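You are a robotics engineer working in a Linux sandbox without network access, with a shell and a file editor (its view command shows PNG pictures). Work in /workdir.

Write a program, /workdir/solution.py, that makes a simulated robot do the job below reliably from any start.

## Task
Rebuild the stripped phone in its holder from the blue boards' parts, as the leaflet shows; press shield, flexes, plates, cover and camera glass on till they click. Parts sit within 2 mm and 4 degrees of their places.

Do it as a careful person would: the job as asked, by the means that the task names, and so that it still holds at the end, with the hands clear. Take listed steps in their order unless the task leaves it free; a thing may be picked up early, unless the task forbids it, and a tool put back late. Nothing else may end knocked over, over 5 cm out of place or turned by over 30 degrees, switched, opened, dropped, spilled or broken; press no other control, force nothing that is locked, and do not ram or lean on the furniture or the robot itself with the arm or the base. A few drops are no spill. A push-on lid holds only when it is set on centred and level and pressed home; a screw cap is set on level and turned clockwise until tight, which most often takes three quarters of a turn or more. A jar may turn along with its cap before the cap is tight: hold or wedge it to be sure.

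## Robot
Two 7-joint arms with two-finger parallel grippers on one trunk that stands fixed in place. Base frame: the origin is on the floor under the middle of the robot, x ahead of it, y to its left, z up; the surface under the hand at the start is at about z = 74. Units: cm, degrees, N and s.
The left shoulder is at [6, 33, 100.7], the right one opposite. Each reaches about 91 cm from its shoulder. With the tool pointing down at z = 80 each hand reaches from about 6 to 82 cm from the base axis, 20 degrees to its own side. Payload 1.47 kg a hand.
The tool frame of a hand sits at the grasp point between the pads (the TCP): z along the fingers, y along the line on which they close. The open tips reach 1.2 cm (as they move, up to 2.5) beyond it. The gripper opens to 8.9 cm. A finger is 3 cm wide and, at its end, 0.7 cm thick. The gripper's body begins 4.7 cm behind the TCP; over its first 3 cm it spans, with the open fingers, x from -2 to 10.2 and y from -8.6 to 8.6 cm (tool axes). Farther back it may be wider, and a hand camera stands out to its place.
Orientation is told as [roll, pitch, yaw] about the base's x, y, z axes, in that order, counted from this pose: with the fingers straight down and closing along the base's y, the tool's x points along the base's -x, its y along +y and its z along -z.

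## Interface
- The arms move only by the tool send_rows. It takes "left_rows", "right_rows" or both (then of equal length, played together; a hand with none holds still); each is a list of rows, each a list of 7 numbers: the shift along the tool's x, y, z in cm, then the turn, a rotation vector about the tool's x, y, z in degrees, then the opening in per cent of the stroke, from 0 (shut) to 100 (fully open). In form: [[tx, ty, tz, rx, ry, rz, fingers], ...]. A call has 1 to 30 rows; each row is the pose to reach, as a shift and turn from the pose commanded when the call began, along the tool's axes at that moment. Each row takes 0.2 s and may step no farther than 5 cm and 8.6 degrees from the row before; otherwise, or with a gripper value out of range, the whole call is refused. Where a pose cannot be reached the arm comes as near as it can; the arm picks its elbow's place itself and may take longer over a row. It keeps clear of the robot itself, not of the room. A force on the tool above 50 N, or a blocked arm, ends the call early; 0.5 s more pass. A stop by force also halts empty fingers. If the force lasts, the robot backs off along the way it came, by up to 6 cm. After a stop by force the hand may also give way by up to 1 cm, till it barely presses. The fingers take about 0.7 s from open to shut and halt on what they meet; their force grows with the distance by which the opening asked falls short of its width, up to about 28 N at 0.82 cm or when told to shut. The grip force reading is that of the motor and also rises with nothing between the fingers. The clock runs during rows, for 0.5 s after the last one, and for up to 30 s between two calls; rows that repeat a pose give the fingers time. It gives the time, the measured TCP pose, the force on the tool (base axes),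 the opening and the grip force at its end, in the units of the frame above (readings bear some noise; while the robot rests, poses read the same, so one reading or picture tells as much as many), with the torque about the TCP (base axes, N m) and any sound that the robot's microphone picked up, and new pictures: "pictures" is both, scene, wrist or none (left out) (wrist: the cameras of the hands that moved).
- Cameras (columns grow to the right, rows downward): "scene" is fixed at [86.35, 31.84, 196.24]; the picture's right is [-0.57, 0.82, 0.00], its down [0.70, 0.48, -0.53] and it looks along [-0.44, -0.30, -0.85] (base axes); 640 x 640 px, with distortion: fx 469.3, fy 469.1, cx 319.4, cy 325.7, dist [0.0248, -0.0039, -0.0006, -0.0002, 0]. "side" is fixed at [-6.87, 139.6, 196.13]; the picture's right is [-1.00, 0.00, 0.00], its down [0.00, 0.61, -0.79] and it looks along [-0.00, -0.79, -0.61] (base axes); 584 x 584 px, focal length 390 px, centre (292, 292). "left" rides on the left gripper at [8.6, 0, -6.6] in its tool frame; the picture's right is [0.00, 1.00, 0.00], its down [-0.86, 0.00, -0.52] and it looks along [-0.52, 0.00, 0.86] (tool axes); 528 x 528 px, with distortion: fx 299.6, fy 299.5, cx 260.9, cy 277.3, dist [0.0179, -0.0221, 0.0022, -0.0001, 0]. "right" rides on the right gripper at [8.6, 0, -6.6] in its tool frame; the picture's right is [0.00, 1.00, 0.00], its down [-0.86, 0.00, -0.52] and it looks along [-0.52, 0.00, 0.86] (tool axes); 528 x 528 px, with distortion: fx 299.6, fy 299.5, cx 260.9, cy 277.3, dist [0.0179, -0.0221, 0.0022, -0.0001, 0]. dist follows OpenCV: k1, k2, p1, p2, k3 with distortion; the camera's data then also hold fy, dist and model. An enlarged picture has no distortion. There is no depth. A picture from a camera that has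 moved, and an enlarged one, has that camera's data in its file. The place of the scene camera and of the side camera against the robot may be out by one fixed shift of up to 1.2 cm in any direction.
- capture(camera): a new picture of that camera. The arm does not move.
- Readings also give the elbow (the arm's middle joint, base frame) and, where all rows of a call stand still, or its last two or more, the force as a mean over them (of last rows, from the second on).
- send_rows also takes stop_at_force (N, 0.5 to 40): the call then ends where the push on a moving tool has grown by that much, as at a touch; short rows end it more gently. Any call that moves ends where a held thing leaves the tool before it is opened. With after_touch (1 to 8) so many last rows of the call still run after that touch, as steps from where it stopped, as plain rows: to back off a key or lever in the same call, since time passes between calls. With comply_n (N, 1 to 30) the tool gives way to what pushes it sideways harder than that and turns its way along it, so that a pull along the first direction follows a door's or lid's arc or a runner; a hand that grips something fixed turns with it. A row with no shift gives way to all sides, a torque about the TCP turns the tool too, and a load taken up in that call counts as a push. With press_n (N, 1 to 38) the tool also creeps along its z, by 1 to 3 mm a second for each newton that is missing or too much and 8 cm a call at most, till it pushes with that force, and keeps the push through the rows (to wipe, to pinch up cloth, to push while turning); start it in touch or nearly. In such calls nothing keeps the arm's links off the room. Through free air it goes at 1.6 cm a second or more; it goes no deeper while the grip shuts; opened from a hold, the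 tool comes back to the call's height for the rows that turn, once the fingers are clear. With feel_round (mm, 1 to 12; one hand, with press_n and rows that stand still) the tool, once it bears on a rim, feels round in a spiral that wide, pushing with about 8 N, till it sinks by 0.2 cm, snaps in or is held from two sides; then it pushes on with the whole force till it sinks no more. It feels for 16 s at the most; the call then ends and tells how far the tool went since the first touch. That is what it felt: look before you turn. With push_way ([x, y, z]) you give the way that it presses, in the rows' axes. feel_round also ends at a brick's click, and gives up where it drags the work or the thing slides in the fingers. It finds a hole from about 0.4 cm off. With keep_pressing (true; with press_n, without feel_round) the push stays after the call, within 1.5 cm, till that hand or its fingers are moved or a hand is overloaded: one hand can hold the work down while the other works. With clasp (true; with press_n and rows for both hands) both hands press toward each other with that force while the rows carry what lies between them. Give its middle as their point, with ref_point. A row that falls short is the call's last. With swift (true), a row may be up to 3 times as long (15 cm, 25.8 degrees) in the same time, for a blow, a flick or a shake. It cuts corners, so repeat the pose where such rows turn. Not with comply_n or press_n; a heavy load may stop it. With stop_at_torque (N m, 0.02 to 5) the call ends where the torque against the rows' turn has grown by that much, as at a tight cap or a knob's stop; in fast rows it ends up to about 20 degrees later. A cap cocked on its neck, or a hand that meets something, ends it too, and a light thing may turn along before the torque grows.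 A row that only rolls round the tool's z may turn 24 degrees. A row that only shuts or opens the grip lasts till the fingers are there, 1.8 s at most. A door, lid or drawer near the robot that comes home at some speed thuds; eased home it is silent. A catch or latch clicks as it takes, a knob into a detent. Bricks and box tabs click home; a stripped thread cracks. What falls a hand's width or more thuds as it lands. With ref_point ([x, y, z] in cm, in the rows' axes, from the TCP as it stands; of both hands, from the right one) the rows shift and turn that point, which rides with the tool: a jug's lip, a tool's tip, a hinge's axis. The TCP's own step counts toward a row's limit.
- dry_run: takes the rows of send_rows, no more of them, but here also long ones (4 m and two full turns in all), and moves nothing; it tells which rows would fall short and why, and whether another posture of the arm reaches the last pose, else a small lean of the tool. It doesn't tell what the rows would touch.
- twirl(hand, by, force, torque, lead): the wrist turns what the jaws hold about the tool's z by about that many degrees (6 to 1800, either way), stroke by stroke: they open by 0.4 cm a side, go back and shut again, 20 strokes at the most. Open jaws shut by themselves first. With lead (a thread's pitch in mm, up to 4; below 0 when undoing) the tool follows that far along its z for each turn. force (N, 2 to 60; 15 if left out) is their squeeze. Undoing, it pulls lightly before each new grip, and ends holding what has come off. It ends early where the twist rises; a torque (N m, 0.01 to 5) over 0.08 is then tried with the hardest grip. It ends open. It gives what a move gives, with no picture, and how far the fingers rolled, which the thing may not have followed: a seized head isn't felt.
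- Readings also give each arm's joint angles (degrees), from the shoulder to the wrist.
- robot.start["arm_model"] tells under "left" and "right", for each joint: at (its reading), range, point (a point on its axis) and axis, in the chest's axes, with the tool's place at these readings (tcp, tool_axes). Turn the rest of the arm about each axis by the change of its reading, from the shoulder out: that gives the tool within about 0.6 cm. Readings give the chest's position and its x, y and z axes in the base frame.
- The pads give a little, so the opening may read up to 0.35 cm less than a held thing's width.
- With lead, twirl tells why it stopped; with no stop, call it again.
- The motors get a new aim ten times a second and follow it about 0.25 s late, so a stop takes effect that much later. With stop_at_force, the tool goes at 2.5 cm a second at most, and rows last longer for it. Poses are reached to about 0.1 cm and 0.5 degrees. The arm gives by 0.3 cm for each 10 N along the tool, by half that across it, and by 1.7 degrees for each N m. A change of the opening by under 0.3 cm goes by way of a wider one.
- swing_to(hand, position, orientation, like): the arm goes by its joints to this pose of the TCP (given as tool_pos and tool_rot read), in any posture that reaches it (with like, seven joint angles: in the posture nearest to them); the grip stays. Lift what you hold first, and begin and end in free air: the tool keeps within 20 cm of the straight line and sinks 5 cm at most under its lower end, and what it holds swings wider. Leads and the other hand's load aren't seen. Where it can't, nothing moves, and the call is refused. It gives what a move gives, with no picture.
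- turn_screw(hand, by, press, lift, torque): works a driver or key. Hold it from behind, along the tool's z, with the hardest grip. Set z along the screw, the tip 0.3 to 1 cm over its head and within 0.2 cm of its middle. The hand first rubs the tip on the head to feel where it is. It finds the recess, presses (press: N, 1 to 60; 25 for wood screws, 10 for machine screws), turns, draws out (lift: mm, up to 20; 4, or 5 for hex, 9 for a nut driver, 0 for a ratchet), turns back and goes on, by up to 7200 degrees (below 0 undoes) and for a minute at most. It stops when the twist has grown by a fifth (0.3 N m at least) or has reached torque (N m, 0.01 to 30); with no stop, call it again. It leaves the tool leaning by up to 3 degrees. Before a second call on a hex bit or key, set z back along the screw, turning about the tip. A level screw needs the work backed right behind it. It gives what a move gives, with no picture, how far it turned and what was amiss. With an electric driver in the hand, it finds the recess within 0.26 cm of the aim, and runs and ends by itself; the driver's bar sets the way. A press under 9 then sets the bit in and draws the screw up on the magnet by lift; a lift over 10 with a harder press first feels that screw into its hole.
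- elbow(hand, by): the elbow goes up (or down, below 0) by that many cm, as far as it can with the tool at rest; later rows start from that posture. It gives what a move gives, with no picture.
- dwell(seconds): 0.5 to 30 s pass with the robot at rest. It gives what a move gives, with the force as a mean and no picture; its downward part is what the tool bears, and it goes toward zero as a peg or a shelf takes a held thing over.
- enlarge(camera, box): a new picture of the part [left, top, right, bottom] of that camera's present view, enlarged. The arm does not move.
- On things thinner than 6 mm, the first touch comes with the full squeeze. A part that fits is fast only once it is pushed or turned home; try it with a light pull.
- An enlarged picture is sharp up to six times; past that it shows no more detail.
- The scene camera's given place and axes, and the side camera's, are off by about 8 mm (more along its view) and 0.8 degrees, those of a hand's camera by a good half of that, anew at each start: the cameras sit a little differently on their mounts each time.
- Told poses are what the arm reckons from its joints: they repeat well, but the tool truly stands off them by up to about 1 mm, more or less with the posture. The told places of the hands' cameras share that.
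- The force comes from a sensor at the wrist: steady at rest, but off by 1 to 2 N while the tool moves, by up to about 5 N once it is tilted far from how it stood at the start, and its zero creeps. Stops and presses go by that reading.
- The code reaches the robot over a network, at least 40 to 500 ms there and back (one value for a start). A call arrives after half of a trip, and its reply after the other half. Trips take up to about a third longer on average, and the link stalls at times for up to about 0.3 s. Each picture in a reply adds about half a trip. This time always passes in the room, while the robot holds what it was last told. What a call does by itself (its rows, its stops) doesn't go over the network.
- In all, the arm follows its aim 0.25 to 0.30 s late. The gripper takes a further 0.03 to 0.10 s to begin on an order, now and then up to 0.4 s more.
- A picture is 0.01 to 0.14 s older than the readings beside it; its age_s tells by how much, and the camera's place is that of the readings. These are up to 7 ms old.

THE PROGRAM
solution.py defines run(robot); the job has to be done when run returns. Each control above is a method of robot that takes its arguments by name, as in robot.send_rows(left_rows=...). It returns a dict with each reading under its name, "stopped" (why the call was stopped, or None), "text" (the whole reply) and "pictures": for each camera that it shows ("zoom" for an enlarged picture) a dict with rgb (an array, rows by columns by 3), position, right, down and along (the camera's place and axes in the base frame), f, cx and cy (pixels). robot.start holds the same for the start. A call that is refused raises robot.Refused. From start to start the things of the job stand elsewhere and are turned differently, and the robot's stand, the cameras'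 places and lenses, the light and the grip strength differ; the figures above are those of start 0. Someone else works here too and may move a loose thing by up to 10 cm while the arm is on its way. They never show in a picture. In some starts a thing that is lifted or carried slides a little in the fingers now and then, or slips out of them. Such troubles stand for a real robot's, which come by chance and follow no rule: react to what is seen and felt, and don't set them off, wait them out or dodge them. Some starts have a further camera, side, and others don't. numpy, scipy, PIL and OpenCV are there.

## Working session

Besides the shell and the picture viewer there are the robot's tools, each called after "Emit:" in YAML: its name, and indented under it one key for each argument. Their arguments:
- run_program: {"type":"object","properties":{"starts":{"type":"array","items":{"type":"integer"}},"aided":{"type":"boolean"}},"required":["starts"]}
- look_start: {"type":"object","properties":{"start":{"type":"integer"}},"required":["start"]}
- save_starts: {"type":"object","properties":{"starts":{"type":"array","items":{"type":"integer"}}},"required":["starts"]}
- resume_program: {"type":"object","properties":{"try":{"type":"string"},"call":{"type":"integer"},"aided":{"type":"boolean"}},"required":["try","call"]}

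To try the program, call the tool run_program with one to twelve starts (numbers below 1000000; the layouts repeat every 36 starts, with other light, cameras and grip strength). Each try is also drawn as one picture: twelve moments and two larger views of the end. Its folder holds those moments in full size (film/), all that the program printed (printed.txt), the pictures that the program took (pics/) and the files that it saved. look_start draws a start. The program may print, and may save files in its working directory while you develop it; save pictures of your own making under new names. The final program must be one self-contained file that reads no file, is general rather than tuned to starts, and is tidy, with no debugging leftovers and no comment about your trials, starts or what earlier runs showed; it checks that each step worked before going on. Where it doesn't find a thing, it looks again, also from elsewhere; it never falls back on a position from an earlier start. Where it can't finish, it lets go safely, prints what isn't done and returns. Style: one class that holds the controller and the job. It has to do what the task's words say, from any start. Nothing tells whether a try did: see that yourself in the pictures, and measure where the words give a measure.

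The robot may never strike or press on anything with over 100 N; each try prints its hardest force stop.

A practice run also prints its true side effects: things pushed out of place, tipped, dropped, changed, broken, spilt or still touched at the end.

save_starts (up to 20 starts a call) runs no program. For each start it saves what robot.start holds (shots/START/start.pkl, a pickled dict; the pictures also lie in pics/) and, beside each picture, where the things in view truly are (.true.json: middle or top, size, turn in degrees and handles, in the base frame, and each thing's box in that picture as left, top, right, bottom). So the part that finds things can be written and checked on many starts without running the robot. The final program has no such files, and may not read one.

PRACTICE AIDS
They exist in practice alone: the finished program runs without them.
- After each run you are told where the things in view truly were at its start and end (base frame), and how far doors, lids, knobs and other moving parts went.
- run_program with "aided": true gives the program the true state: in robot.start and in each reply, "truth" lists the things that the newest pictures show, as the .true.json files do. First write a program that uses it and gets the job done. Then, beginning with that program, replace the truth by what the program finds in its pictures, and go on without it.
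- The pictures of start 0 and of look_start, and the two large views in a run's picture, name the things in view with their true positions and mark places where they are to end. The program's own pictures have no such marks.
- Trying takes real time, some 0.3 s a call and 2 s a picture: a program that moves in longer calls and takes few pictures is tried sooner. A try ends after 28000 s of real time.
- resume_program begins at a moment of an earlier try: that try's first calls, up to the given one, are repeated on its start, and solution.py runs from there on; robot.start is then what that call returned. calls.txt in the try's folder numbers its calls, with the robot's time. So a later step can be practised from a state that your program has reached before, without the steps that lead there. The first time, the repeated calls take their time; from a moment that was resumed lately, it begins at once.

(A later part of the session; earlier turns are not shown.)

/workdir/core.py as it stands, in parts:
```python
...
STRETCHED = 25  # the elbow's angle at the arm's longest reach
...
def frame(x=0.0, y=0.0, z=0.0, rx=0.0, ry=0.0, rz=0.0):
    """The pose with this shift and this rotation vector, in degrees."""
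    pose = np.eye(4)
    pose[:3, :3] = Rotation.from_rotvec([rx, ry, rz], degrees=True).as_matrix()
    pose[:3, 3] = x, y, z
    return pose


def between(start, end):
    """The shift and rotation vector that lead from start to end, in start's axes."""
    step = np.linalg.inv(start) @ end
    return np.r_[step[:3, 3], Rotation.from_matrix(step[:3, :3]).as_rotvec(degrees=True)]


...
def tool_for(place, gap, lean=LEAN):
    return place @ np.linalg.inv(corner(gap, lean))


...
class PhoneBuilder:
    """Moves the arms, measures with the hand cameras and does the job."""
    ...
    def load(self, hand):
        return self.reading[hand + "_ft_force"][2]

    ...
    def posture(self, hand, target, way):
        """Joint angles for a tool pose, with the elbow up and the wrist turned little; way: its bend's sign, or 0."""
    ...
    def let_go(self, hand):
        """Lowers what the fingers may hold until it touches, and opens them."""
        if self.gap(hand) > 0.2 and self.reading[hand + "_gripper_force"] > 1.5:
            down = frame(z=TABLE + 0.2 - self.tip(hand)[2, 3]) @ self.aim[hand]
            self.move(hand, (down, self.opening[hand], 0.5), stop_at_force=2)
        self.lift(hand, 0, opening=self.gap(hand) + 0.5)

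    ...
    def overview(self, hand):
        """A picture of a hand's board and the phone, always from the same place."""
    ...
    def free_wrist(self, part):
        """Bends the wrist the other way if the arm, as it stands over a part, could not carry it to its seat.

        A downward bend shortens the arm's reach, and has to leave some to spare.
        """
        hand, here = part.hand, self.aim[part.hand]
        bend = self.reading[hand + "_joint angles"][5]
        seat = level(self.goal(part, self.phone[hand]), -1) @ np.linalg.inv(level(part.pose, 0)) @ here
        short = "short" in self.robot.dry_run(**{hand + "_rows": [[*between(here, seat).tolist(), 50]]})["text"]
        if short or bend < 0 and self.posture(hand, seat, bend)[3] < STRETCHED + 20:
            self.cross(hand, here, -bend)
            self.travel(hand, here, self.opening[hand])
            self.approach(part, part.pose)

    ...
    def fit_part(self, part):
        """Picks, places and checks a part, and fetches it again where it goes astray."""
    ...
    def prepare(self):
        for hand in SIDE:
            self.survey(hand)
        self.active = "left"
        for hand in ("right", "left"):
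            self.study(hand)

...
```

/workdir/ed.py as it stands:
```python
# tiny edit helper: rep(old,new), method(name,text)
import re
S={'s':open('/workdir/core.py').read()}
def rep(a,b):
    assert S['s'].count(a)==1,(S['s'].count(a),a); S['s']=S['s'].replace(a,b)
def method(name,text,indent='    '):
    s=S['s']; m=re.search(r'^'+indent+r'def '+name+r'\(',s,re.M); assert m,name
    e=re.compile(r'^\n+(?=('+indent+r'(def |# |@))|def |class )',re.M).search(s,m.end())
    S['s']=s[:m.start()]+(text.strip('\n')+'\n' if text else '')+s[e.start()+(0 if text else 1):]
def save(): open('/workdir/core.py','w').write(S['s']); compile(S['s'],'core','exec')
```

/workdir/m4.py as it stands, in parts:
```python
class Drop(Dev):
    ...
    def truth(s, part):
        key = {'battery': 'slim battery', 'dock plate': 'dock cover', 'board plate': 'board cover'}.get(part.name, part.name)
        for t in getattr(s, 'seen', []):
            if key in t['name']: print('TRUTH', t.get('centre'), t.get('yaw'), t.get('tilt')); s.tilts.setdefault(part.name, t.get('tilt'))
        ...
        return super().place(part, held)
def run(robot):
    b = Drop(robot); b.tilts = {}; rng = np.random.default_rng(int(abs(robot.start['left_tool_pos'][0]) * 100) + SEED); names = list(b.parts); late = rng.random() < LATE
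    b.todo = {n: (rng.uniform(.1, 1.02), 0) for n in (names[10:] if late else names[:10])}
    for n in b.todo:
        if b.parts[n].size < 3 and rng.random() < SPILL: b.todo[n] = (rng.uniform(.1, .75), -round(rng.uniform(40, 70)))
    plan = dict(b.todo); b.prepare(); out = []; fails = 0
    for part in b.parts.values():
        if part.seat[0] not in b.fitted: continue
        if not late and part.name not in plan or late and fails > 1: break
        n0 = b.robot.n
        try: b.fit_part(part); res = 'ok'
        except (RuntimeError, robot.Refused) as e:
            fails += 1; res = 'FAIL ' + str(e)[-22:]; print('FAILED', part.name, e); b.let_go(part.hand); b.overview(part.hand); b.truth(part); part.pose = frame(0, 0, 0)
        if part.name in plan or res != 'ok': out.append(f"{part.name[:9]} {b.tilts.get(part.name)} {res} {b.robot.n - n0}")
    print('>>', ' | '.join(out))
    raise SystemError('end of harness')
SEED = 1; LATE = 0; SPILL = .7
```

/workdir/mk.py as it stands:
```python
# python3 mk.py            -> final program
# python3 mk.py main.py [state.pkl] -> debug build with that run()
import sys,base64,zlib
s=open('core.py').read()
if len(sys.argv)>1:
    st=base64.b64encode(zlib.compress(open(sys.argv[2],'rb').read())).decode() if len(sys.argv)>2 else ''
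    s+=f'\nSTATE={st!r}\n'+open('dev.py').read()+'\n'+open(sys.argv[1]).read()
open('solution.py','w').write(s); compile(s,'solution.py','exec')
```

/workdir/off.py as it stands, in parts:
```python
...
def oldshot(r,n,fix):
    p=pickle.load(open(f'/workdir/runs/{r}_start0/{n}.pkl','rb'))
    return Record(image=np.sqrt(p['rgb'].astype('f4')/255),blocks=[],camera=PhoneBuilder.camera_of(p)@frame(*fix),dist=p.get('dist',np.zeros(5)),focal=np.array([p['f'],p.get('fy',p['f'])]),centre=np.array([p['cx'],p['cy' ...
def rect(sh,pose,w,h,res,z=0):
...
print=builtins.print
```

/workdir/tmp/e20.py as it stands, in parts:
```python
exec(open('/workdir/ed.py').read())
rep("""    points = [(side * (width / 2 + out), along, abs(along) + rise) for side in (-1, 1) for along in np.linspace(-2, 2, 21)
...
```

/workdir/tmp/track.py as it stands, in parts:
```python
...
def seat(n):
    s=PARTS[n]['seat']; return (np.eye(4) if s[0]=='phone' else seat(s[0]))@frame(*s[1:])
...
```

```bash
cd /workdir; sed -i 's/PhoneBuilder.camera_of/camera_of/' off.py; cat > tmp/pj.py <<'E'
import sys,re,glob,pickle; sys.path.insert(0,'/workdir')
from core import *
st=pickle.load(open('shots/0/start.pkl','rb'))
b=PhoneBuilder(Record(start=st))
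n=0
for f in sorted(glob.glob('runs/04[23]_*/log.txt')):
    L=open(f).read().split('\n'); part=''
    for i,l in enumerate(L):
        if l.startswith('=='): part=l[3:16]
        if l.startswith('TARGET'):
            m=re.match(r'#\d+ t\S+ (\w) tip \[(.*?)\] yaw (\S+) tilt \[(.*?)\] gap (\S+).* J \[(.*?)\]',L[i+1])
            if not m: continue
            J=list(map(int,m[6].split())); tip=list(map(float,m[2].split())); tilt=list(map(float,m[4].split()))
            if J[5]<0 and J[3]<75 and abs(tilt[0])<8:
                hand='left' if m[1]=='l' else 'right'
                T=tool_for(frame(*tip,rz=float(m[3]))@frame(rx=tilt[0]),float(m[5]))
                print(f[5:17],part,m[1],tip,J,np.rint(b.posture(hand,T,-1)).astype(int),np.rint(b.posture(hand,T,1)).astype(int))
E
python3 tmp/pj.py | head -40
```

```text
042_start135 wide camera:  l [71.442, 2.787, 75.953] [27, 64, 22, 65, 97, -40, -87] [ 27  63  22  66  96 -40 -85] [ 14  47  15  91 -95  26 105]
042_start136 wide camera:  l [76.277, 7.704, 75.882] [22, 68, 22, 53, 106, -37, -103] [  21   68   24   55  102  -38 -101] [  8  51  15  85 -92  21  97]
042_start136 main camera:  l [75.865, 9.204, 76.25] [22, 63, 17, 62, 105, -33, -98] [ 19  63  23  65  98 -35 -94] [  6  49  15  87 -95  20  98]
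042_start136 speaker box:  r [72.48, -1.695, 75.918] [31, 68, 18, 52, 108, -40, -98] [ 53  54 -35  94 -30   0  71] [ 47  52 -29  91 -51   4  86]
042_start136 chip shield:  l [73.817, 7.801, 76.15] [21, 60, 22, 72, 93, -36, -85] [ 21  60  22  72  92 -35 -84] [  8  47  16  91 -98  21 103]
042_start137 ear speaker:  l [74.597, 9.452, 75.928] [24, 59, 13, 70, 102, -30, -88] [ 19  60  22  72  93 -35 -85] [  6  48  16  90 -98  20 102]
042_start137 wide camera:  l [76.346, 7.742, 75.933] [21, 68, 23, 53, 105, -38, -103] [  21   68   24   55  102  -38 -101] [  8  51  15  84 -92  21  96]
042_start137 main camera:  l [76.01, 9.244, 76.298] [22, 65, 19, 58, 106, -36, -99] [ 20  65  23  60 100 -38 -96] [  7  49  15  87 -93  22  98]
042_start137 chip shield:  l [73.813, 7.84, 76.156] [23, 60, 18, 70, 98, -34, -87] [ 21  60  22  71  94 -36 -86] [  8  47  16  91 -97  21 103]
042_start137 board plate:  l [73.81, 7.998, 76.339] [21, 60, 21, 70, 96, -36, -88] [ 21  60  22  71  94 -36 -86] [  8  47  16  91 -97  21 102]
042_start138 dock plate: s l [74.498, 3.177, 76.453] [23, 74, 34, 46, 96, -46, -103] [  26   71   25   49  104  -42 -102] [ 13  51  15  85 -90  24  98]
042_start139 dock board: s r [69.55, 3.163, 75.898] [37, 72, 17, 45, 112, -44, -98] [ 66  57 -41  97  -3   0  54] [ 52  51 -27  91 -52   9  91]
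042_start139 speaker box:  r [67.52, 3.212, 75.918] [41, 65, 8, 59, 114, -39, -90] [ 68  55 -42 101 -10   0  61] [ 53  48 -27  94 -60   9  98]
042_start142 wide camera:  l [71.437, 2.809, 75.972] [28, 63, 20, 65, 99, -40, -87] [ 27  63  22  66  96 -40 -86] [ 14  47  15  91 -95  25 105]
042_start144 main board: s l [74.182, 2.366, 75.835] [27, 76, 28, 40, 105, -45, -108] [  27   73   25   45  105  -43 -104] [ 14  51  15  84 -89  25  98]
042_start144 front camera: l [72.546, 4.437, 75.929] [28, 62, 17, 66, 101, -36, -88] [ 25  63  22  67  96 -39 -86] [ 12  48  15  90 -95  24 104]
042_start144 ear speaker:  l [74.617, 4.434, 75.935] [26, 70, 21, 50, 107, -40, -102] [ 25  69  24  53 103 -40 -99] [ 12  51  15  85 -91  23  99]
042_start144 main camera:  l [75.805, 4.286, 76.983] [27, 82, 36, 26, 104, -49, -118] [  26   74   26   40  108  -44 -109] [ 12  51  15  83 -88  24  96]
043_start152 ear speaker:  l [74.556, 9.405, 75.847] [25, 59, 12, 70, 103, -30, -89] [ 19  60  22  72  93 -35 -86] [  6  48  16  90 -98  20 102]
043_start152 speaker box:  r [72.595, -1.817, 76.01] [31, 68, 16, 53, 110, -39, -98] [ 52  54 -34  94 -32   0  72] [ 47  52 -29  91 -51   3  86]
043_start152 chip shield:  l [73.803, 7.875, 76.116] [26, 59, 12, 71, 103, -31, -88] [ 21  60  22  72  93 -35 -85] [  8  47  16  91 -97  21 103]
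043_start154 main camera:  l [75.995, 9.189, 76.397] [22, 65, 18, 58, 108, -36, -100] [ 20  65  24  60 101 -38 -97] [  7  49  15  87 -92  21  98]
043_start177 dock board: s r [69.555, 3.233, 75.939] [36, 73, 19, 44, 109, -46, -98] [ 66  57 -41  97  -3   0  54] [ 52  51 -27  91 -53   9  91]
043_start180 main board: s l [74.166, 2.301, 75.909] [28, 74, 23, 41, 109, -43, -107] [  27   72   25   46  104  -43 -103] [ 14  51  15  84 -90  25  99]
043_start180 front camera: l [72.442, 4.338, 75.957] [28, 62, 17, 66, 102, -36, -89] [ 25  62  22  67  96 -39 -87] [ 12  47  15  90 -95  24 104]
043_start180 ear speaker:  l [74.591, 4.314, 75.938] [27, 69, 18, 50, 111, -38, -104] [ 25  69  24  54 102 -40 -99] [ 12  51  15  85 -92  23  99]
043_start180 main camera:  l [75.985, 4.084, 76.35] [25, 76, 29, 37, 107, -43, -114] [  25   73   26   43  107  -41 -110] [ 12  52  15  82 -89  22  94]
043_start180 chip shield:  l [73.883, 2.669, 76.226] [26, 71, 26, 48, 103, -43, -102] [  27   70   24   51  103  -42 -100] [ 14  50  15  85 -90  24  99]
043_start180 board plate:  l [73.84, 2.866, 76.367] [27, 71, 24, 47, 106, -43, -104] [  26   70   24   50  104  -42 -101] [ 14  50  15  86 -90  24  98]
```

```bash
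cd /workdir; cat > tmp/e21.py <<'E'
exec(open('/workdir/ed.py').read())
rep("""        short = "short" in self.robot.dry_run(**{hand + "_rows": [[*between(here, seat).tolist(), 50]]})["text"]
        if short or bend < 0 and self.posture(hand, seat, bend)[3] < STRETCHED + 20:
""","""        way = between(here, frame(2.5 * (bend < 0)) @ seat)
        short = "short" in self.robot.dry_run(**{hand + "_rows": [[*way.tolist(), 50]]})["text"]
        if short or bend < 0 and self.posture(hand, seat, bend)[3] < STRETCHED + 22:
""")
save()
E
python3 tmp/e21.py
python3 - <<'E'
s=open('/workdir/m4.py').read()
i=s.index('def run(robot):')
s=s[:i]+'''def run(robot):
    b = Drop(robot); b.tilts = {}; rng = np.random.default_rng(int(abs(robot.start['left_tool_pos'][0]) * 100) + SEED); names = list(b.parts)
    b.todo = {str(n): (rng.uniform(.1, 1.0), 0) for n in rng.choice(names[9:], 3, replace=False)}
    plan = dict(b.todo); b.prepare(); out = []; fails = 0; last = max(names.index(n) for n in plan)
    for part in list(b.parts.values())[:last + 1]:
        if part.seat[0] not in b.fitted: continue
        if fails > 1: break
        n0 = b.robot.n
        try: b.fit_part(part); res = 'ok'
        except (RuntimeError, robot.Refused) as e:
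            fails += 1; res = 'FAIL ' + str(e)[-22:]; print('FAILED', part.name, e); b.let_go(part.hand); b.overview(part.hand); b.truth(part); part.pose = frame(0, 0, 0)
        if part.name in plan or res != 'ok': out.append(f"{part.name[:9]} {round(plan.get(part.name, [0])[0], 2)} {b.tilts.get(part.name)} {res} {b.robot.n - n0}")
    print('>>', ' | '.join(out))
    raise SystemError('end of harness')
SEED = 7
'''
open('/workdir/m6.py','w').write(s)
E
python3 mk.py m6.py
```

```text
(no output)
```

Emit:
run_program:
  starts: [0,1,2,4,5,6,9,12,13,15,16,20]
  aided: true

```text
start 0: the program crashed; ended at 1190 s after 806 calls; force stops 0; side effects: none; picture: runs/044_start0/film.png
truly, at the start (base frame, cm): green main board middle [60.7, 19.8, 75.5], turned -83.0 degrees; blue dock board middle [62.3, -21.3, 75.5], turned -78.0 degrees; ear speaker middle [53.1, 20.0, 75.5], turned -83.0 degrees; front camera middle [53.6, 15.9, 75.6], turned -83.0 degrees; main camera middle [54.1, 11.7, 75.7], turned -83.0 degrees; wide camera middle [58.0, 12.2, 75.7], turned -83.0 degrees; speaker box middle [63.4, -26.6, 75.6], turned -78.0 degrees; coin motor middle [64.2, -30.9, 75.5], turned -78.0 degrees; headphone jack middle [65.1, -34.8, 75.6], turned -78.0 degrees; slim battery middle [68.4, -21.4, 75.5], turned -78.0 degrees; charging coil middle [69.8, -31.5, 75.4], turned -78.0 degrees; chip shield middle [62.2, 13.9, 75.3], turned -83.0 degrees; long flex middle [74.2, -21.4, 75.2], turned -78.0 degrees; battery flex middle [74.8, -31.1, 75.2], turned -78.0 degrees; board cover plate middle [67.7, 19.8, 75.4], turned -83.0 degrees; dock cover plate middle [69.4, 14.2, 75.4], turned -83.0 degrees
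truly, at the end (base frame, cm): green main board middle [73.7, 2.3, 75.8], turned -90.0 degrees; main camera middle [76.4, 4.3, 76.0], turned -90.0 degrees; wide camera middle [76.4, 2.7, 76.0], turned -90.0 degrees; slim battery middle [74.2, -2.3, 75.9], turned -90.0 degrees; board cover plate middle [73.7, 3.0, 76.4], turned -89.0 degrees; dock cover plate middle [74.5, -6.8, 76.4], turned -89.0 degrees; purple back cover middle [74.5, -1.5, 76.1], turned -90.0 degrees; camera glass middle [76.4, 3.5, 76.7], turned -89.0 degrees; stripped phone middle [74.5, -1.5, 75.9], turned -90.0 degrees; small blue parts board middle [65.0, 17.3, 74.6], turned -83.0 degrees; thumb nut middle [73.2, 29.5, 75.2], turned -90.0 degrees; leaflet middle [102.7, -5.6, 87.3], turned -89.0 degrees; stop sleeve middle [68.5, 30.1, 75.3], turned -90.0 degrees; large blue parts board middle [74.9, -25.4, 75.0], turned -78.0 degrees; end stop middle [83.0, 30.3, 75.5], turned -90.0 degrees; fingerprint reader middle [64.2, 32.3, 75.5], turned -90.0 degrees
>> battery 0.93 8 ok 69 | back cove 0.48 12 ok 101 | camera gl 0.63 0 ok 85
Traceback (most recent call last):
  File "solution.py", line 1505, in run
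    raise SystemError('end of harness')
SystemError: end of harness

start 1: the program crashed; ended at 1064 s after 667 calls; force stops 0; side effects: none; picture: runs/044_start1/film.png
truly, at the start (base frame, cm): green main board middle [66.5, 30.6, 75.5], turned -85.0 degrees; blue dock board middle [58.2, -6.2, 75.5], turned -116.0 degrees; ear speaker middle [58.9, 31.2, 75.5], turned -85.0 degrees; front camera middle [59.3, 27.0, 75.6], turned -85.0 degrees; main camera middle [59.6, 22.8, 75.7], turned -85.0 degrees; wide camera middle [63.5, 23.1, 75.7], turned -85.0 degrees; speaker box middle [55.8, -11.1, 75.6], turned -116.0 degrees; coin motor middle [53.8, -15.0, 75.5], turned -116.0 degrees; headphone jack middle [52.1, -18.6, 75.6], turned -116.0 degrees; slim battery middle [63.0, -10.1, 75.5], turned -116.0 degrees; charging coil middle [57.8, -19.0, 75.4], turned -116.0 degrees; chip shield middle [67.8, 24.7, 75.3], turned -85.0 degrees; long flex middle [67.5, -13.8, 75.2], turned -116.0 degrees; battery flex middle [62.0, -21.7, 75.2], turned -116.0 degrees; board cover plate middle [73.6, 30.3, 75.4], turned -85.0 degrees; dock cover plate middle [75.0, 24.6, 75.4], turned -85.0 degrees
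truly, at the end (base frame, cm): green main board middle [68.7, 12.4, 75.8], turned -91.0 degrees; ear speaker middle [69.3, 14.5, 75.9], turned -89.0 degrees; front camera middle [67.5, 14.5, 75.9], turned -89.0 degrees; main camera middle [71.5, 14.3, 76.0], turned -90.0 degrees; wide camera middle [71.5, 12.8, 76.0], turned -90.0 degrees; speaker box middle [67.5, 3.3, 75.9], turned -90.0 degrees; slim battery middle [69.2, 7.7, 75.9], turned -90.0 degrees; charging coil middle [68.3, 6.8, 76.3], turned -90.0 degrees; chip shield middle [68.7, 12.9, 76.0], turned -91.0 degrees; long flex middle [69.8, 7.7, 76.0], turned -90.0 degrees; battery flex middle [67.6, 10.5, 76.0], turned -90.0 degrees; board cover plate middle [68.8, 13.0, 76.4], turned -90.0 degrees; dock cover plate middle [69.5, 3.2, 76.4], turned -90.0 degrees; purple back cover middle [73.1, -21.0, 75.8], turned -116.0 degrees; camera glass middle [81.2, 28.8, 75.5], turned -85.0 degrees; stripped phone middle [69.5, 8.5, 75.9], turned -90.0 degrees
>> chip shie 0.92 13 ok 110 | long flex 0.79 21 ok 101 | board pla 0.45 13 ok 71
Traceback (most recent call last):
  File "solution.py", line 1505, in run
    raise SystemError('end of harness')
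SystemError: end of harness

start 2: the program crashed; ended at 782 s after 601 calls; force stops 0; side effects: none; picture: runs/044_start2/film.png
truly, at the start (base frame, cm): green main board middle [64.6, 31.4, 75.5], turned -89.0 degrees; blue dock board middle [59.8, -10.6, 75.5], turned -83.0 degrees; ear speaker middle [57.1, 32.5, 75.5], turned -89.0 degrees; front camera middle [57.1, 28.3, 75.6], turned -89.0 degrees; main camera middle [57.2, 24.1, 75.7], turned -89.0 degrees; wide camera middle [61.1, 24.1, 75.7], turned -89.0 degrees; speaker box middle [60.5, -16.0, 75.6], turned -83.0 degrees; coin motor middle [61.0, -20.4, 75.5], turned -83.0 degrees; headphone jack middle [61.5, -24.3, 75.6], turned -83.0 degrees; slim battery middle [65.9, -11.3, 75.5], turned -83.0 degrees; charging coil middle [66.5, -21.5, 75.4], turned -83.0 degrees; chip shield middle [65.5, 25.4, 75.3], turned -89.0 degrees; long flex middle [71.7, -11.8, 75.2], turned -83.0 degrees; battery flex middle [71.5, -21.5, 75.2], turned -83.0 degrees; board cover plate middle [71.6, 30.7, 75.4], turned -89.0 degrees; dock cover plate middle [72.7, 24.9, 75.4], turned -89.0 degrees
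truly, at the end (base frame, cm): green main board middle [73.7, 12.4, 75.8], turned -91.0 degrees; ear speaker middle [74.3, 14.4, 75.9], turned -90.0 degrees; front camera middle [72.4, 14.4, 75.9], turned -90.0 degrees; main camera middle [76.4, 14.3, 76.0], turned -90.0 degrees; wide camera middle [76.5, 12.7, 76.0], turned -90.0 degrees; speaker box middle [72.5, 3.3, 75.9], turned -90.0 degrees; slim battery middle [74.1, 7.7, 75.9], turned -90.0 degrees; charging coil middle [73.2, 6.9, 76.2], turned -90.0 degrees; chip shield middle [73.7, 12.9, 76.0], turned -91.0 degrees; long flex middle [74.8, 7.7, 76.0], turned -89.0 degrees; battery flex middle [72.6, 10.5, 76.0], turned -90.0 degrees; board cover plate middle [73.7, 13.0, 76.4], turned -89.0 degrees; dock cover plate middle [74.5, 3.2, 76.4], turned -89.0 degrees; purple back cover middle [80.4, -14.8, 75.8], turned -83.0 degrees; camera glass middle [79.1, 28.6, 75.5], turned -89.0 degrees; stripped phone middle [74.5, 8.5, 75.9], turned -90.0 degrees
>> long flex 0.42 4 ok 90 | charging  0.17 0 ok 58 | board pla 0.17 18 ok 74
Traceback (most recent call last):
  File "solution.py", line 1505, in run
    raise SystemError('end of harness')
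SystemError: end of harness

start 4: the program crashed; ended at 1005 s after 725 calls; force stops 0; side effects: none; picture: runs/044_start4/film.png
truly, at the start (base frame, cm): green main board middle [67.4, 26.9, 75.5], turned -92.0 degrees; blue dock board middle [61.9, -19.7, 75.5], turned -71.0 degrees; ear speaker middle [60.0, 28.4, 75.5], turned -92.0 degrees; main camera middle [59.7, 20.0, 75.7], turned -92.0 degrees; wide camera middle [63.6, 19.8, 75.7], turned -92.0 degrees; speaker box middle [63.6, -24.8, 75.6], turned -71.0 degrees; coin motor middle [65.1, -29.0, 75.5], turned -71.0 degrees; headphone jack middle [66.3, -32.8, 75.6], turned -71.0 degrees; slim battery middle [68.1, -19.1, 75.5], turned -71.0 degrees; charging coil middle [70.7, -29.0, 75.4], turned -71.0 degrees; chip shield middle [68.0, 20.9, 75.3], turned -92.0 degrees; long flex middle [73.8, -18.4, 75.2], turned -71.0 degrees; battery flex middle [75.6, -28.0, 75.2], turned -71.0 degrees; board cover plate middle [74.4, 25.8, 75.4], turned -92.0 degrees; dock cover plate middle [75.2, 20.0, 75.4], turned -92.0 degrees; purple back cover middle [82.9, -19.6, 75.8], turned -71.0 degrees
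truly, at the end (base frame, cm): green main board middle [73.7, 7.3, 75.8], turned -90.0 degrees; ear speaker middle [74.3, 9.4, 75.9], turned -90.0 degrees; front camera middle [72.4, 9.4, 75.9], turned -90.0 degrees; main camera middle [76.4, 9.2, 76.0], turned -90.0 degrees; wide camera middle [76.4, 7.7, 76.0], turned -90.0 degrees; speaker box middle [72.5, -1.8, 75.9], turned -90.0 degrees; slim battery middle [74.2, 2.7, 75.9], turned -90.0 degrees; charging coil middle [73.1, 1.8, 76.2], turned -89.0 degrees; chip shield middle [73.7, 7.8, 76.0], turned -90.0 degrees; long flex middle [74.8, 2.7, 76.0], turned -90.0 degrees; battery flex middle [72.6, 5.5, 76.0], turned -91.0 degrees; board cover plate middle [73.7, 7.9, 76.4], turned -89.0 degrees; dock cover plate middle [74.5, -1.8, 76.4], turned -90.0 degrees; purple back cover middle [74.5, 3.5, 76.1], turned -90.0 degrees; camera glass middle [81.8, 23.4, 75.5], turned -92.0 degrees; stripped phone middle [74.5, 3.5, 75.9], turned -90.0 degrees
>> battery 0.95 6 ok 70 | dock plat 0.95 0 ok 95 | back cove 0.73 19 ok 70
Traceback (most recent call last):
  File "solution.py", line 1505, in run
    raise SystemError('end of harness')
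SystemError: end of harness

start 5: the program crashed; ended at 1085 s after 726 calls; force stops 0; side effects: none; picture: runs/044_start5/film.png
truly, at the start (base frame, cm): green main board middle [61.0, 29.2, 75.5], turned -84.0 degrees; blue dock board middle [47.4, -10.6, 75.5], turned -89.0 degrees; ear speaker middle [53.4, 29.5, 75.5], turned -84.0 degrees; front camera middle [53.9, 25.4, 75.6], turned -84.0 degrees; main camera middle [54.4, 21.2, 75.7], turned -84.0 degrees; wide camera middle [58.3, 21.6, 75.7], turned -84.0 degrees; speaker box middle [47.5, -16.0, 75.6], turned -89.0 degrees; coin motor middle [47.6, -20.4, 75.5], turned -89.0 degrees; headphone jack middle [47.7, -24.4, 75.6], turned -89.0 degrees; slim battery middle [53.5, -11.9, 75.5], turned -89.0 degrees; charging coil middle [52.9, -22.1, 75.4], turned -89.0 degrees; chip shield middle [62.5, 23.3, 75.3], turned -84.0 degrees; long flex middle [59.2, -13.0, 75.2], turned -89.0 degrees; battery flex middle [58.0, -22.6, 75.2], turned -89.0 degrees; board cover plate middle [68.1, 29.2, 75.4], turned -84.0 degrees; dock cover plate middle [69.7, 23.5, 75.4], turned -84.0 degrees
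truly, at the end (base frame, cm): green main board middle [68.7, 12.4, 75.8], turned -90.0 degrees; main camera middle [71.5, 14.3, 76.0], turned -90.0 degrees; wide camera middle [71.5, 12.8, 76.0], turned -90.0 degrees; slim battery middle [69.2, 7.7, 75.9], turned -90.0 degrees; board cover plate middle [68.8, 13.0, 76.4], turned -90.0 degrees; dock cover plate middle [69.5, 3.2, 76.4], turned -90.0 degrees; purple back cover middle [69.5, 8.5, 76.1], turned -90.0 degrees; camera glass middle [71.4, 13.5, 76.7], turned -89.0 degrees; stripped phone middle [69.5, 8.5, 75.9], turned -90.0 degrees; small blue parts board middle [65.3, 26.6, 74.6], turned -84.0 degrees; large blue parts board middle [59.1, -17.0, 75.0], turned -89.0 degrees; thumb nut middle [68.2, 39.5, 75.2], turned -90.0 degrees; leaflet middle [97.9, 8.5, 87.3], turned -90.0 degrees; stop sleeve middle [63.5, 40.1, 75.3], turned -90.0 degrees; end stop middle [78.0, 40.3, 75.5], turned -90.0 degrees; fingerprint reader middle [59.2, 42.3, 75.5], turned -90.0 degrees
>> chip shie 0.58 0 ok 83 | dock plat 0.31 16 ok 74 | camera gl 0.12 57 ok 102
Traceback (most recent call last):
  File "solution.py", line 1505, in run
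    raise SystemError('end of harness')
SystemError: end of harness

start 6: the program crashed; ended at 1146 s after 711 calls; force stops 0; side effects: none; picture: runs/044_start6/film.png
truly, at the start (base frame, cm): green main board middle [65.7, 30.9, 75.5], turned -91.0 degrees; blue dock board middle [55.4, -13.9, 75.5], turned -70.0 degrees; ear speaker middle [58.3, 32.2, 75.5], turned -91.0 degrees; front camera middle [58.2, 28.0, 75.6], turned -91.0 degrees; main camera middle [58.1, 23.8, 75.7], turned -91.0 degrees; wide camera middle [62.0, 23.7, 75.7], turned -91.0 degrees; speaker box middle [57.2, -18.9, 75.6], turned -70.0 degrees; coin motor middle [58.7, -23.1, 75.5], turned -70.0 degrees; headphone jack middle [60.1, -26.9, 75.6], turned -70.0 degrees; slim battery middle [61.5, -13.2, 75.5], turned -70.0 degrees; charging coil middle [64.3, -23.0, 75.4], turned -70.0 degrees; chip shield middle [66.4, 24.9, 75.3], turned -91.0 degrees; long flex middle [67.3, -12.3, 75.2], turned -70.0 degrees; battery flex middle [69.2, -21.9, 75.2], turned -70.0 degrees; board cover plate middle [72.7, 29.9, 75.4], turned -91.0 degrees; dock cover plate middle [73.6, 24.1, 75.4], turned -91.0 degrees
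truly, at the end (base frame, cm): green main board middle [68.7, 12.4, 75.8], turned -90.0 degrees; ear speaker middle [69.3, 14.5, 75.9], turned -90.0 degrees; front camera middle [67.5, 14.4, 75.9], turned -90.0 degrees; main camera middle [71.5, 14.3, 76.0], turned -90.0 degrees; wide camera middle [71.5, 12.8, 76.0], turned -90.0 degrees; speaker box middle [67.5, 3.3, 75.9], turned -90.0 degrees; slim battery middle [69.1, 7.7, 75.9], turned -90.0 degrees; charging coil middle [68.2, 6.9, 76.2], turned -90.0 degrees; chip shield middle [68.7, 12.9, 76.0], turned -90.0 degrees; long flex middle [69.8, 7.7, 76.0], turned -90.0 degrees; battery flex middle [67.6, 10.5, 76.0], turned -91.0 degrees; board cover plate middle [68.7, 13.0, 76.4], turned -90.0 degrees; dock cover plate middle [69.5, 3.2, 76.4], turned -90.0 degrees; purple back cover middle [69.5, 8.5, 76.1], turned -90.0 degrees; camera glass middle [80.2, 27.6, 75.5], turned -91.0 degrees; stripped phone middle [69.5, 8.5, 75.9], turned -90.0 degrees
>> long flex 0.68 19 ok 108 | dock plat 0.93 0 ok 59 | back cove 0.7 15 ok 70
Traceback (most recent call last):
  File "solution.py", line 1505, in run
    raise SystemError('end of harness')
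SystemError: end of harness

start 9: the program crashed; ended at 766 s after 582 calls; force stops 0; side effects: none; picture: runs/044_start9/film.png
truly, at the start (base frame, cm): green main board middle [60.7, 31.2, 75.5], turned -88.0 degrees; blue dock board middle [59.3, -5.0, 75.5], turned -103.0 degrees; ear speaker middle [53.1, 32.1, 75.5], turned -88.0 degrees; front camera middle [53.3, 27.9, 75.6], turned -88.0 degrees; main camera middle [53.5, 23.7, 75.7], turned -88.0 degrees; wide camera middle [57.4, 23.9, 75.7], turned -88.0 degrees; speaker box middle [58.1, -10.2, 75.6], turned -103.0 degrees; coin motor middle [57.2, -14.5, 75.5], turned -103.0 degrees; headphone jack middle [56.3, -18.4, 75.6], turned -103.0 degrees; slim battery middle [64.9, -7.6, 75.5], turned -103.0 degrees; charging coil middle [62.0, -17.4, 75.4], turned -103.0 degrees; chip shield middle [61.7, 25.2, 75.3], turned -88.0 degrees; long flex middle [70.2, -10.0, 75.2], turned -103.0 degrees; battery flex middle [66.7, -19.1, 75.2], turned -103.0 degrees; board cover plate middle [67.7, 30.7, 75.4], turned -88.0 degrees; dock cover plate middle [68.9, 24.9, 75.4], turned -88.0 degrees
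truly, at the end (base frame, cm): green main board middle [68.7, 12.3, 75.8], turned -90.0 degrees; blue dock board middle [69.4, 3.2, 75.9], turned -90.0 degrees; ear speaker middle [69.3, 14.4, 75.9], turned -90.0 degrees; front camera middle [67.4, 14.4, 75.9], turned -90.0 degrees; main camera middle [71.4, 14.2, 76.0], turned -90.0 degrees; speaker box middle [67.4, 3.2, 75.9], turned -90.0 degrees; coin motor middle [71.5, 3.8, 75.9], turned -92.0 degrees; headphone jack middle [71.4, 2.6, 75.9], turned -90.0 degrees; slim battery middle [69.1, 7.7, 75.9], turned -90.0 degrees; charging coil middle [68.2, 6.9, 76.2], turned -90.0 degrees; long flex middle [69.8, 7.7, 76.0], turned -90.0 degrees; battery flex middle [67.6, 10.5, 76.0], turned -88.0 degrees; board cover plate middle [67.7, 30.7, 75.4], turned -88.0 degrees; dock cover plate middle [69.5, 3.2, 76.4], turned -90.0 degrees; purple back cover middle [77.3, -15.7, 75.8], turned -103.0 degrees; camera glass middle [75.3, 28.8, 75.5], turned -88.0 degrees
>> battery f 0.37 39 ok 86 | long flex 0.64 19 ok 79 | dock plat 0.61 7 ok 59
Traceback (most recent call last):
  File "solution.py", line 1505, in run
    raise SystemError('end of harness')
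SystemError: end of harness

start 12: the program crashed; ended at 1318 s after 960 calls; force stops 0; side effects: none; picture: runs/044_start12/film.png
truly, at the start (base frame, cm): green main board middle [61.9, 31.3, 75.5], turned -94.0 degrees; blue dock board middle [59.2, -9.1, 75.5], turned -89.0 degrees; ear speaker middle [54.5, 33.0, 75.5], turned -94.0 degrees; front camera middle [54.2, 28.8, 75.6], turned -94.0 degrees; main camera middle [53.9, 24.6, 75.7], turned -94.0 degrees; wide camera middle [57.8, 24.4, 75.7], turned -94.0 degrees; speaker box middle [59.3, -14.5, 75.6], turned -89.0 degrees; coin motor middle [59.4, -18.9, 75.5], turned -89.0 degrees; headphone jack middle [59.5, -22.9, 75.6], turned -89.0 degrees; slim battery middle [65.2, -10.4, 75.5], turned -89.0 degrees; charging coil middle [64.8, -20.6, 75.4], turned -89.0 degrees; chip shield middle [62.3, 25.3, 75.3], turned -94.0 degrees; long flex middle [70.9, -11.4, 75.2], turned -89.0 degrees; battery flex middle [69.8, -21.0, 75.2], turned -89.0 degrees; board cover plate middle [68.8, 30.0, 75.4], turned -94.0 degrees; dock cover plate middle [69.4, 24.2, 75.4], turned -94.0 degrees
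truly, at the end (base frame, cm): green main board middle [68.7, 12.3, 75.8], turned -90.0 degrees; ear speaker middle [69.3, 14.4, 75.9], turned -90.0 degrees; front camera middle [67.5, 14.5, 75.9], turned -90.0 degrees; main camera middle [71.5, 14.2, 76.0], turned -90.0 degrees; wide camera middle [71.5, 12.7, 76.0], turned -90.0 degrees; speaker box middle [67.5, 3.2, 75.9], turned -91.0 degrees; slim battery middle [69.2, 7.7, 75.9], turned -90.0 degrees; charging coil middle [68.2, 6.9, 76.2], turned -90.0 degrees; chip shield middle [68.7, 12.8, 76.0], turned -90.0 degrees; long flex middle [69.8, 7.7, 76.0], turned -90.0 degrees; battery flex middle [67.6, 10.5, 76.0], turned -91.0 degrees; board cover plate middle [68.8, 12.9, 76.4], turned -89.0 degrees; dock cover plate middle [69.5, 3.2, 76.4], turned -91.0 degrees; purple back cover middle [58.4, 8.5, 74.5], turned -124.0 degrees; camera glass middle [76.2, 27.3, 75.5], turned -94.0 degrees; fingerprint reader middle [59.2, 42.3, 75.5], turned -90.0 degrees
>> chip shie 0.56 0 ok 85 | back cove 0.37 11 FAIL cover does not go home 411
Traceback (most recent call last):
  File "solution.py", line 1505, in run
    raise SystemError('end of harness')
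SystemError: end of harness

start 13: the program crashed; ended at 1427 s after 782 calls; force stops 0; side effects: none; picture: runs/044_start13/film.png
truly, at the start (base frame, cm): green main board middle [61.1, 28.7, 75.5], turned -79.0 degrees; blue dock board middle [55.7, -9.7, 75.5], turned -84.0 degrees; ear speaker middle [53.5, 28.4, 75.5], turned -79.0 degrees; front camera middle [54.4, 24.3, 75.6], turned -79.0 degrees; main camera middle [55.2, 20.2, 75.7], turned -79.0 degrees; wide camera middle [59.0, 20.9, 75.7], turned -79.0 degrees; speaker box middle [56.2, -15.1, 75.6], turned -84.0 degrees; coin motor middle [56.6, -19.5, 75.5], turned -84.0 degrees; headphone jack middle [57.0, -23.5, 75.6], turned -84.0 degrees; slim battery middle [61.8, -10.5, 75.5], turned -84.0 degrees; charging coil middle [62.1, -20.8, 75.4], turned -84.0 degrees; chip shield middle [63.1, 23.0, 75.3], turned -79.0 degrees; long flex middle [67.6, -11.2, 75.2], turned -84.0 degrees; battery flex middle [67.1, -20.9, 75.2], turned -84.0 degrees; board cover plate middle [68.2, 29.3, 75.4], turned -79.0 degrees; dock cover plate middle [70.3, 23.8, 75.4], turned -79.0 degrees
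truly, at the end (base frame, cm): green main board middle [68.6, 12.3, 75.8], turned -90.0 degrees; blue dock board middle [69.5, 3.2, 75.9], turned -91.0 degrees; ear speaker middle [69.2, 14.4, 75.9], turned -90.0 degrees; front camera middle [67.4, 14.5, 75.9], turned -90.0 degrees; main camera middle [71.4, 14.2, 76.0], turned -89.0 degrees; wide camera middle [71.4, 12.8, 76.0], turned -90.0 degrees; speaker box middle [67.5, 3.2, 75.9], turned -90.0 degrees; coin motor middle [71.5, 3.9, 75.9], turned -91.0 degrees; headphone jack middle [71.4, 2.7, 75.9], turned -90.0 degrees; slim battery middle [69.1, 7.7, 75.9], turned -90.0 degrees; charging coil middle [68.2, 6.8, 76.2], turned -90.0 degrees; chip shield middle [68.6, 12.8, 76.0], turned -90.0 degrees; long flex middle [69.8, 7.7, 76.0], turned -90.0 degrees; battery flex middle [67.6, 10.5, 76.0], turned -90.0 degrees; board cover plate middle [68.2, 29.3, 75.4], turned -79.0 degrees; dock cover plate middle [69.8, 11.2, 76.5], turned -86.0 degrees
>> battery f 0.29 32 ok 226 | charging  0.66 0 ok 91 | dock plat 0.66 4 FAIL here it can be gripped 93
Traceback (most recent call last):
  File "solution.py", line 1505, in run
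    raise SystemError('end of harness')
SystemError: end of harness

start 15: the program crashed; ended at 935 s after 709 calls; force stops 0; side effects: none; picture: runs/044_start15/film.png
truly, at the start (base frame, cm): green main board middle [65.5, 24.5, 75.5], turned -85.0 degrees; blue dock board middle [57.5, -11.2, 75.5], turned -117.0 degrees; ear speaker middle [57.9, 25.0, 75.5], turned -85.0 degrees; front camera middle [58.3, 20.8, 75.6], turned -85.0 degrees; main camera middle [58.7, 16.6, 75.7], turned -85.0 degrees; wide camera middle [62.5, 17.0, 75.7], turned -85.0 degrees; speaker box middle [55.1, -16.0, 75.6], turned -117.0 degrees; coin motor middle [53.1, -19.9, 75.5], turned -117.0 degrees; headphone jack middle [51.3, -23.5, 75.6], turned -117.0 degrees; slim battery middle [62.2, -15.1, 75.5], turned -117.0 degrees; charging coil middle [57.0, -23.9, 75.4], turned -117.0 degrees; chip shield middle [66.8, 18.6, 75.3], turned -85.0 degrees; long flex middle [66.8, -18.8, 75.2], turned -117.0 degrees; battery flex middle [61.2, -26.7, 75.2], turned -117.0 degrees; board cover plate middle [72.5, 24.3, 75.4], turned -85.0 degrees; dock cover plate middle [74.0, 18.6, 75.4], turned -85.0 degrees
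truly, at the end (base frame, cm): green main board middle [73.7, 7.4, 75.8], turned -90.0 degrees; main camera middle [76.4, 9.3, 76.0], turned -90.0 degrees; wide camera middle [76.4, 7.8, 76.0], turned -90.0 degrees; slim battery middle [74.1, 2.7, 75.9], turned -90.0 degrees; charging coil middle [73.2, 1.8, 76.2], turned -90.0 degrees; long flex middle [74.8, 2.7, 76.0], turned -90.0 degrees; board cover plate middle [73.7, 8.0, 76.4], turned -89.0 degrees; dock cover plate middle [74.4, 0.6, 76.4], turned -88.0 degrees; purple back cover middle [74.5, 3.5, 76.1], turned -90.0 degrees; camera glass middle [76.4, 8.5, 76.7], turned -91.0 degrees; stripped phone middle [74.5, 3.5, 75.9], turned -90.0 degrees; small blue parts board middle [69.7, 21.8, 74.6], turned -85.0 degrees; large blue parts board middle [64.8, -22.3, 75.0], turned -117.0 degrees; thumb nut middle [73.2, 34.5, 75.2], turned -90.0 degrees; leaflet middle [102.0, 0.4, 87.3], turned -91.0 degrees; stop sleeve middle [68.5, 35.1, 75.3], turned -90.0 degrees
>> long flex 0.59 93 ok 76 | dock plat 0.93 0 FAIL here it can be gripped 90 | camera gl 0.89 None ok 111
Traceback (most recent call last):
  File "solution.py", line 1505, in run
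    raise SystemError('end of harness')
SystemError: end of harness

start 16: the program crashed; ended at 871 s after 637 calls; force stops 0; side effects: none; picture: runs/044_start16/film.png
truly, at the start (base frame, cm): green main board middle [63.5, 30.6, 75.5], turned -91.0 degrees; blue dock board middle [49.8, -10.4, 75.5], turned -91.0 degrees; ear speaker middle [56.0, 31.9, 75.5], turned -91.0 degrees; front camera middle [55.9, 27.8, 75.6], turned -91.0 degrees; main camera middle [55.8, 23.6, 75.7], turned -91.0 degrees; wide camera middle [59.7, 23.5, 75.7], turned -91.0 degrees; speaker box middle [49.8, -15.8, 75.6], turned -91.0 degrees; coin motor middle [49.7, -20.2, 75.5], turned -91.0 degrees; headphone jack middle [49.7, -24.2, 75.6], turned -91.0 degrees; slim battery middle [55.8, -11.9, 75.5], turned -91.0 degrees; charging coil middle [55.0, -22.0, 75.4], turned -91.0 degrees; chip shield middle [64.2, 24.6, 75.3], turned -91.0 degrees; long flex middle [61.5, -13.1, 75.2], turned -91.0 degrees; battery flex middle [60.0, -22.7, 75.2], turned -91.0 degrees; board cover plate middle [70.5, 29.6, 75.4], turned -91.0 degrees; dock cover plate middle [71.4, 23.8, 75.4], turned -91.0 degrees
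truly, at the end (base frame, cm): green main board middle [68.7, 12.3, 75.8], turned -90.0 degrees; ear speaker middle [69.3, 14.4, 75.9], turned -90.0 degrees; front camera middle [67.4, 14.5, 75.9], turned -90.0 degrees; main camera middle [71.4, 14.3, 76.0], turned -89.0 degrees; wide camera middle [71.4, 12.8, 76.0], turned -90.0 degrees; speaker box middle [67.5, 3.3, 75.9], turned -90.0 degrees; slim battery middle [69.2, 7.7, 75.9], turned -90.0 degrees; charging coil middle [68.3, 6.9, 76.3], turned -90.0 degrees; chip shield middle [68.7, 12.8, 76.0], turned -89.0 degrees; long flex middle [69.8, 7.7, 76.0], turned -90.0 degrees; battery flex middle [67.6, 10.5, 76.0], turned -90.0 degrees; board cover plate middle [70.1, 25.7, 75.1], turned -91.0 degrees; dock cover plate middle [69.5, 3.2, 76.4], turned -90.0 degrees; purple back cover middle [69.5, 8.5, 76.1], turned -90.0 degrees; camera glass middle [77.9, 27.3, 75.5], turned -91.0 degrees; stripped phone middle [69.5, 8.5, 75.9], turned -90.0 degrees
>> long flex 0.84 0 ok 70 | board pla 0.23 15 FAIL here it can be gripped 71 | back cove 0.17 6 ok 69
Traceback (most recent call last):
  File "solution.py", line 1505, in run
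    raise SystemError('end of harness')
SystemError: end of harness

start 20: the program crashed; ended at 732 s after 556 calls; force stops 0; side effects: none; picture: runs/044_start20/film.png
truly, at the start (base frame, cm): green main board middle [66.6, 25.4, 75.5], turned -84.0 degrees; blue dock board middle [54.7, -22.9, 75.5], turned -67.0 degrees; ear speaker middle [59.0, 25.8, 75.5], turned -84.0 degrees; front camera middle [59.4, 21.7, 75.6], turned -84.0 degrees; main camera middle [59.8, 17.5, 75.7], turned -84.0 degrees; wide camera middle [63.7, 17.9, 75.7], turned -84.0 degrees; speaker box middle [56.8, -27.9, 75.6], turned -67.0 degrees; coin motor middle [58.5, -31.9, 75.5], turned -67.0 degrees; headphone jack middle [60.1, -35.6, 75.6], turned -67.0 degrees; slim battery middle [60.7, -21.9, 75.5], turned -67.0 degrees; charging coil middle [64.1, -31.5, 75.4], turned -67.0 degrees; chip shield middle [68.0, 19.5, 75.3], turned -84.0 degrees; long flex middle [66.5, -20.7, 75.2], turned -67.0 degrees; battery flex middle [69.0, -30.1, 75.2], turned -67.0 degrees; board cover plate middle [73.6, 25.3, 75.4], turned -84.0 degrees; dock cover plate middle [75.2, 19.6, 75.4], turned -84.0 degrees
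truly, at the end (base frame, cm): green main board middle [68.7, 7.3, 75.8], turned -90.0 degrees; blue dock board middle [69.5, -1.8, 75.9], turned -90.0 degrees; ear speaker middle [69.4, 9.4, 75.9], turned -90.0 degrees; front camera middle [67.5, 9.5, 75.9], turned -90.0 degrees; main camera middle [71.5, 9.2, 76.0], turned -90.0 degrees; wide camera middle [71.5, 7.7, 76.0], turned -90.0 degrees; speaker box middle [67.5, -1.8, 75.9], turned -90.0 degrees; coin motor middle [71.5, -1.1, 75.9], turned -87.0 degrees; headphone jack middle [71.4, -2.4, 75.9], turned -90.0 degrees; slim battery middle [69.1, 2.7, 75.9], turned -90.0 degrees; charging coil middle [68.2, 1.9, 76.2], turned -90.0 degrees; chip shield middle [68.7, 7.8, 76.0], turned -89.0 degrees; long flex middle [69.8, 2.7, 76.0], turned -90.0 degrees; battery flex middle [67.6, 5.5, 76.0], turned -90.0 degrees; board cover plate middle [73.6, 25.3, 75.4], turned -84.0 degrees; dock cover plate middle [69.5, -1.8, 76.4], turned -90.0 degrees
>> battery 0.47 0 ok 58 | charging  0.2 0 ok 60 | dock plat 0.64 20 ok 71
Traceback (most recent call last):
  File "solution.py", line 1505, in run
    raise SystemError('end of harness')
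SystemError: end of harness
```

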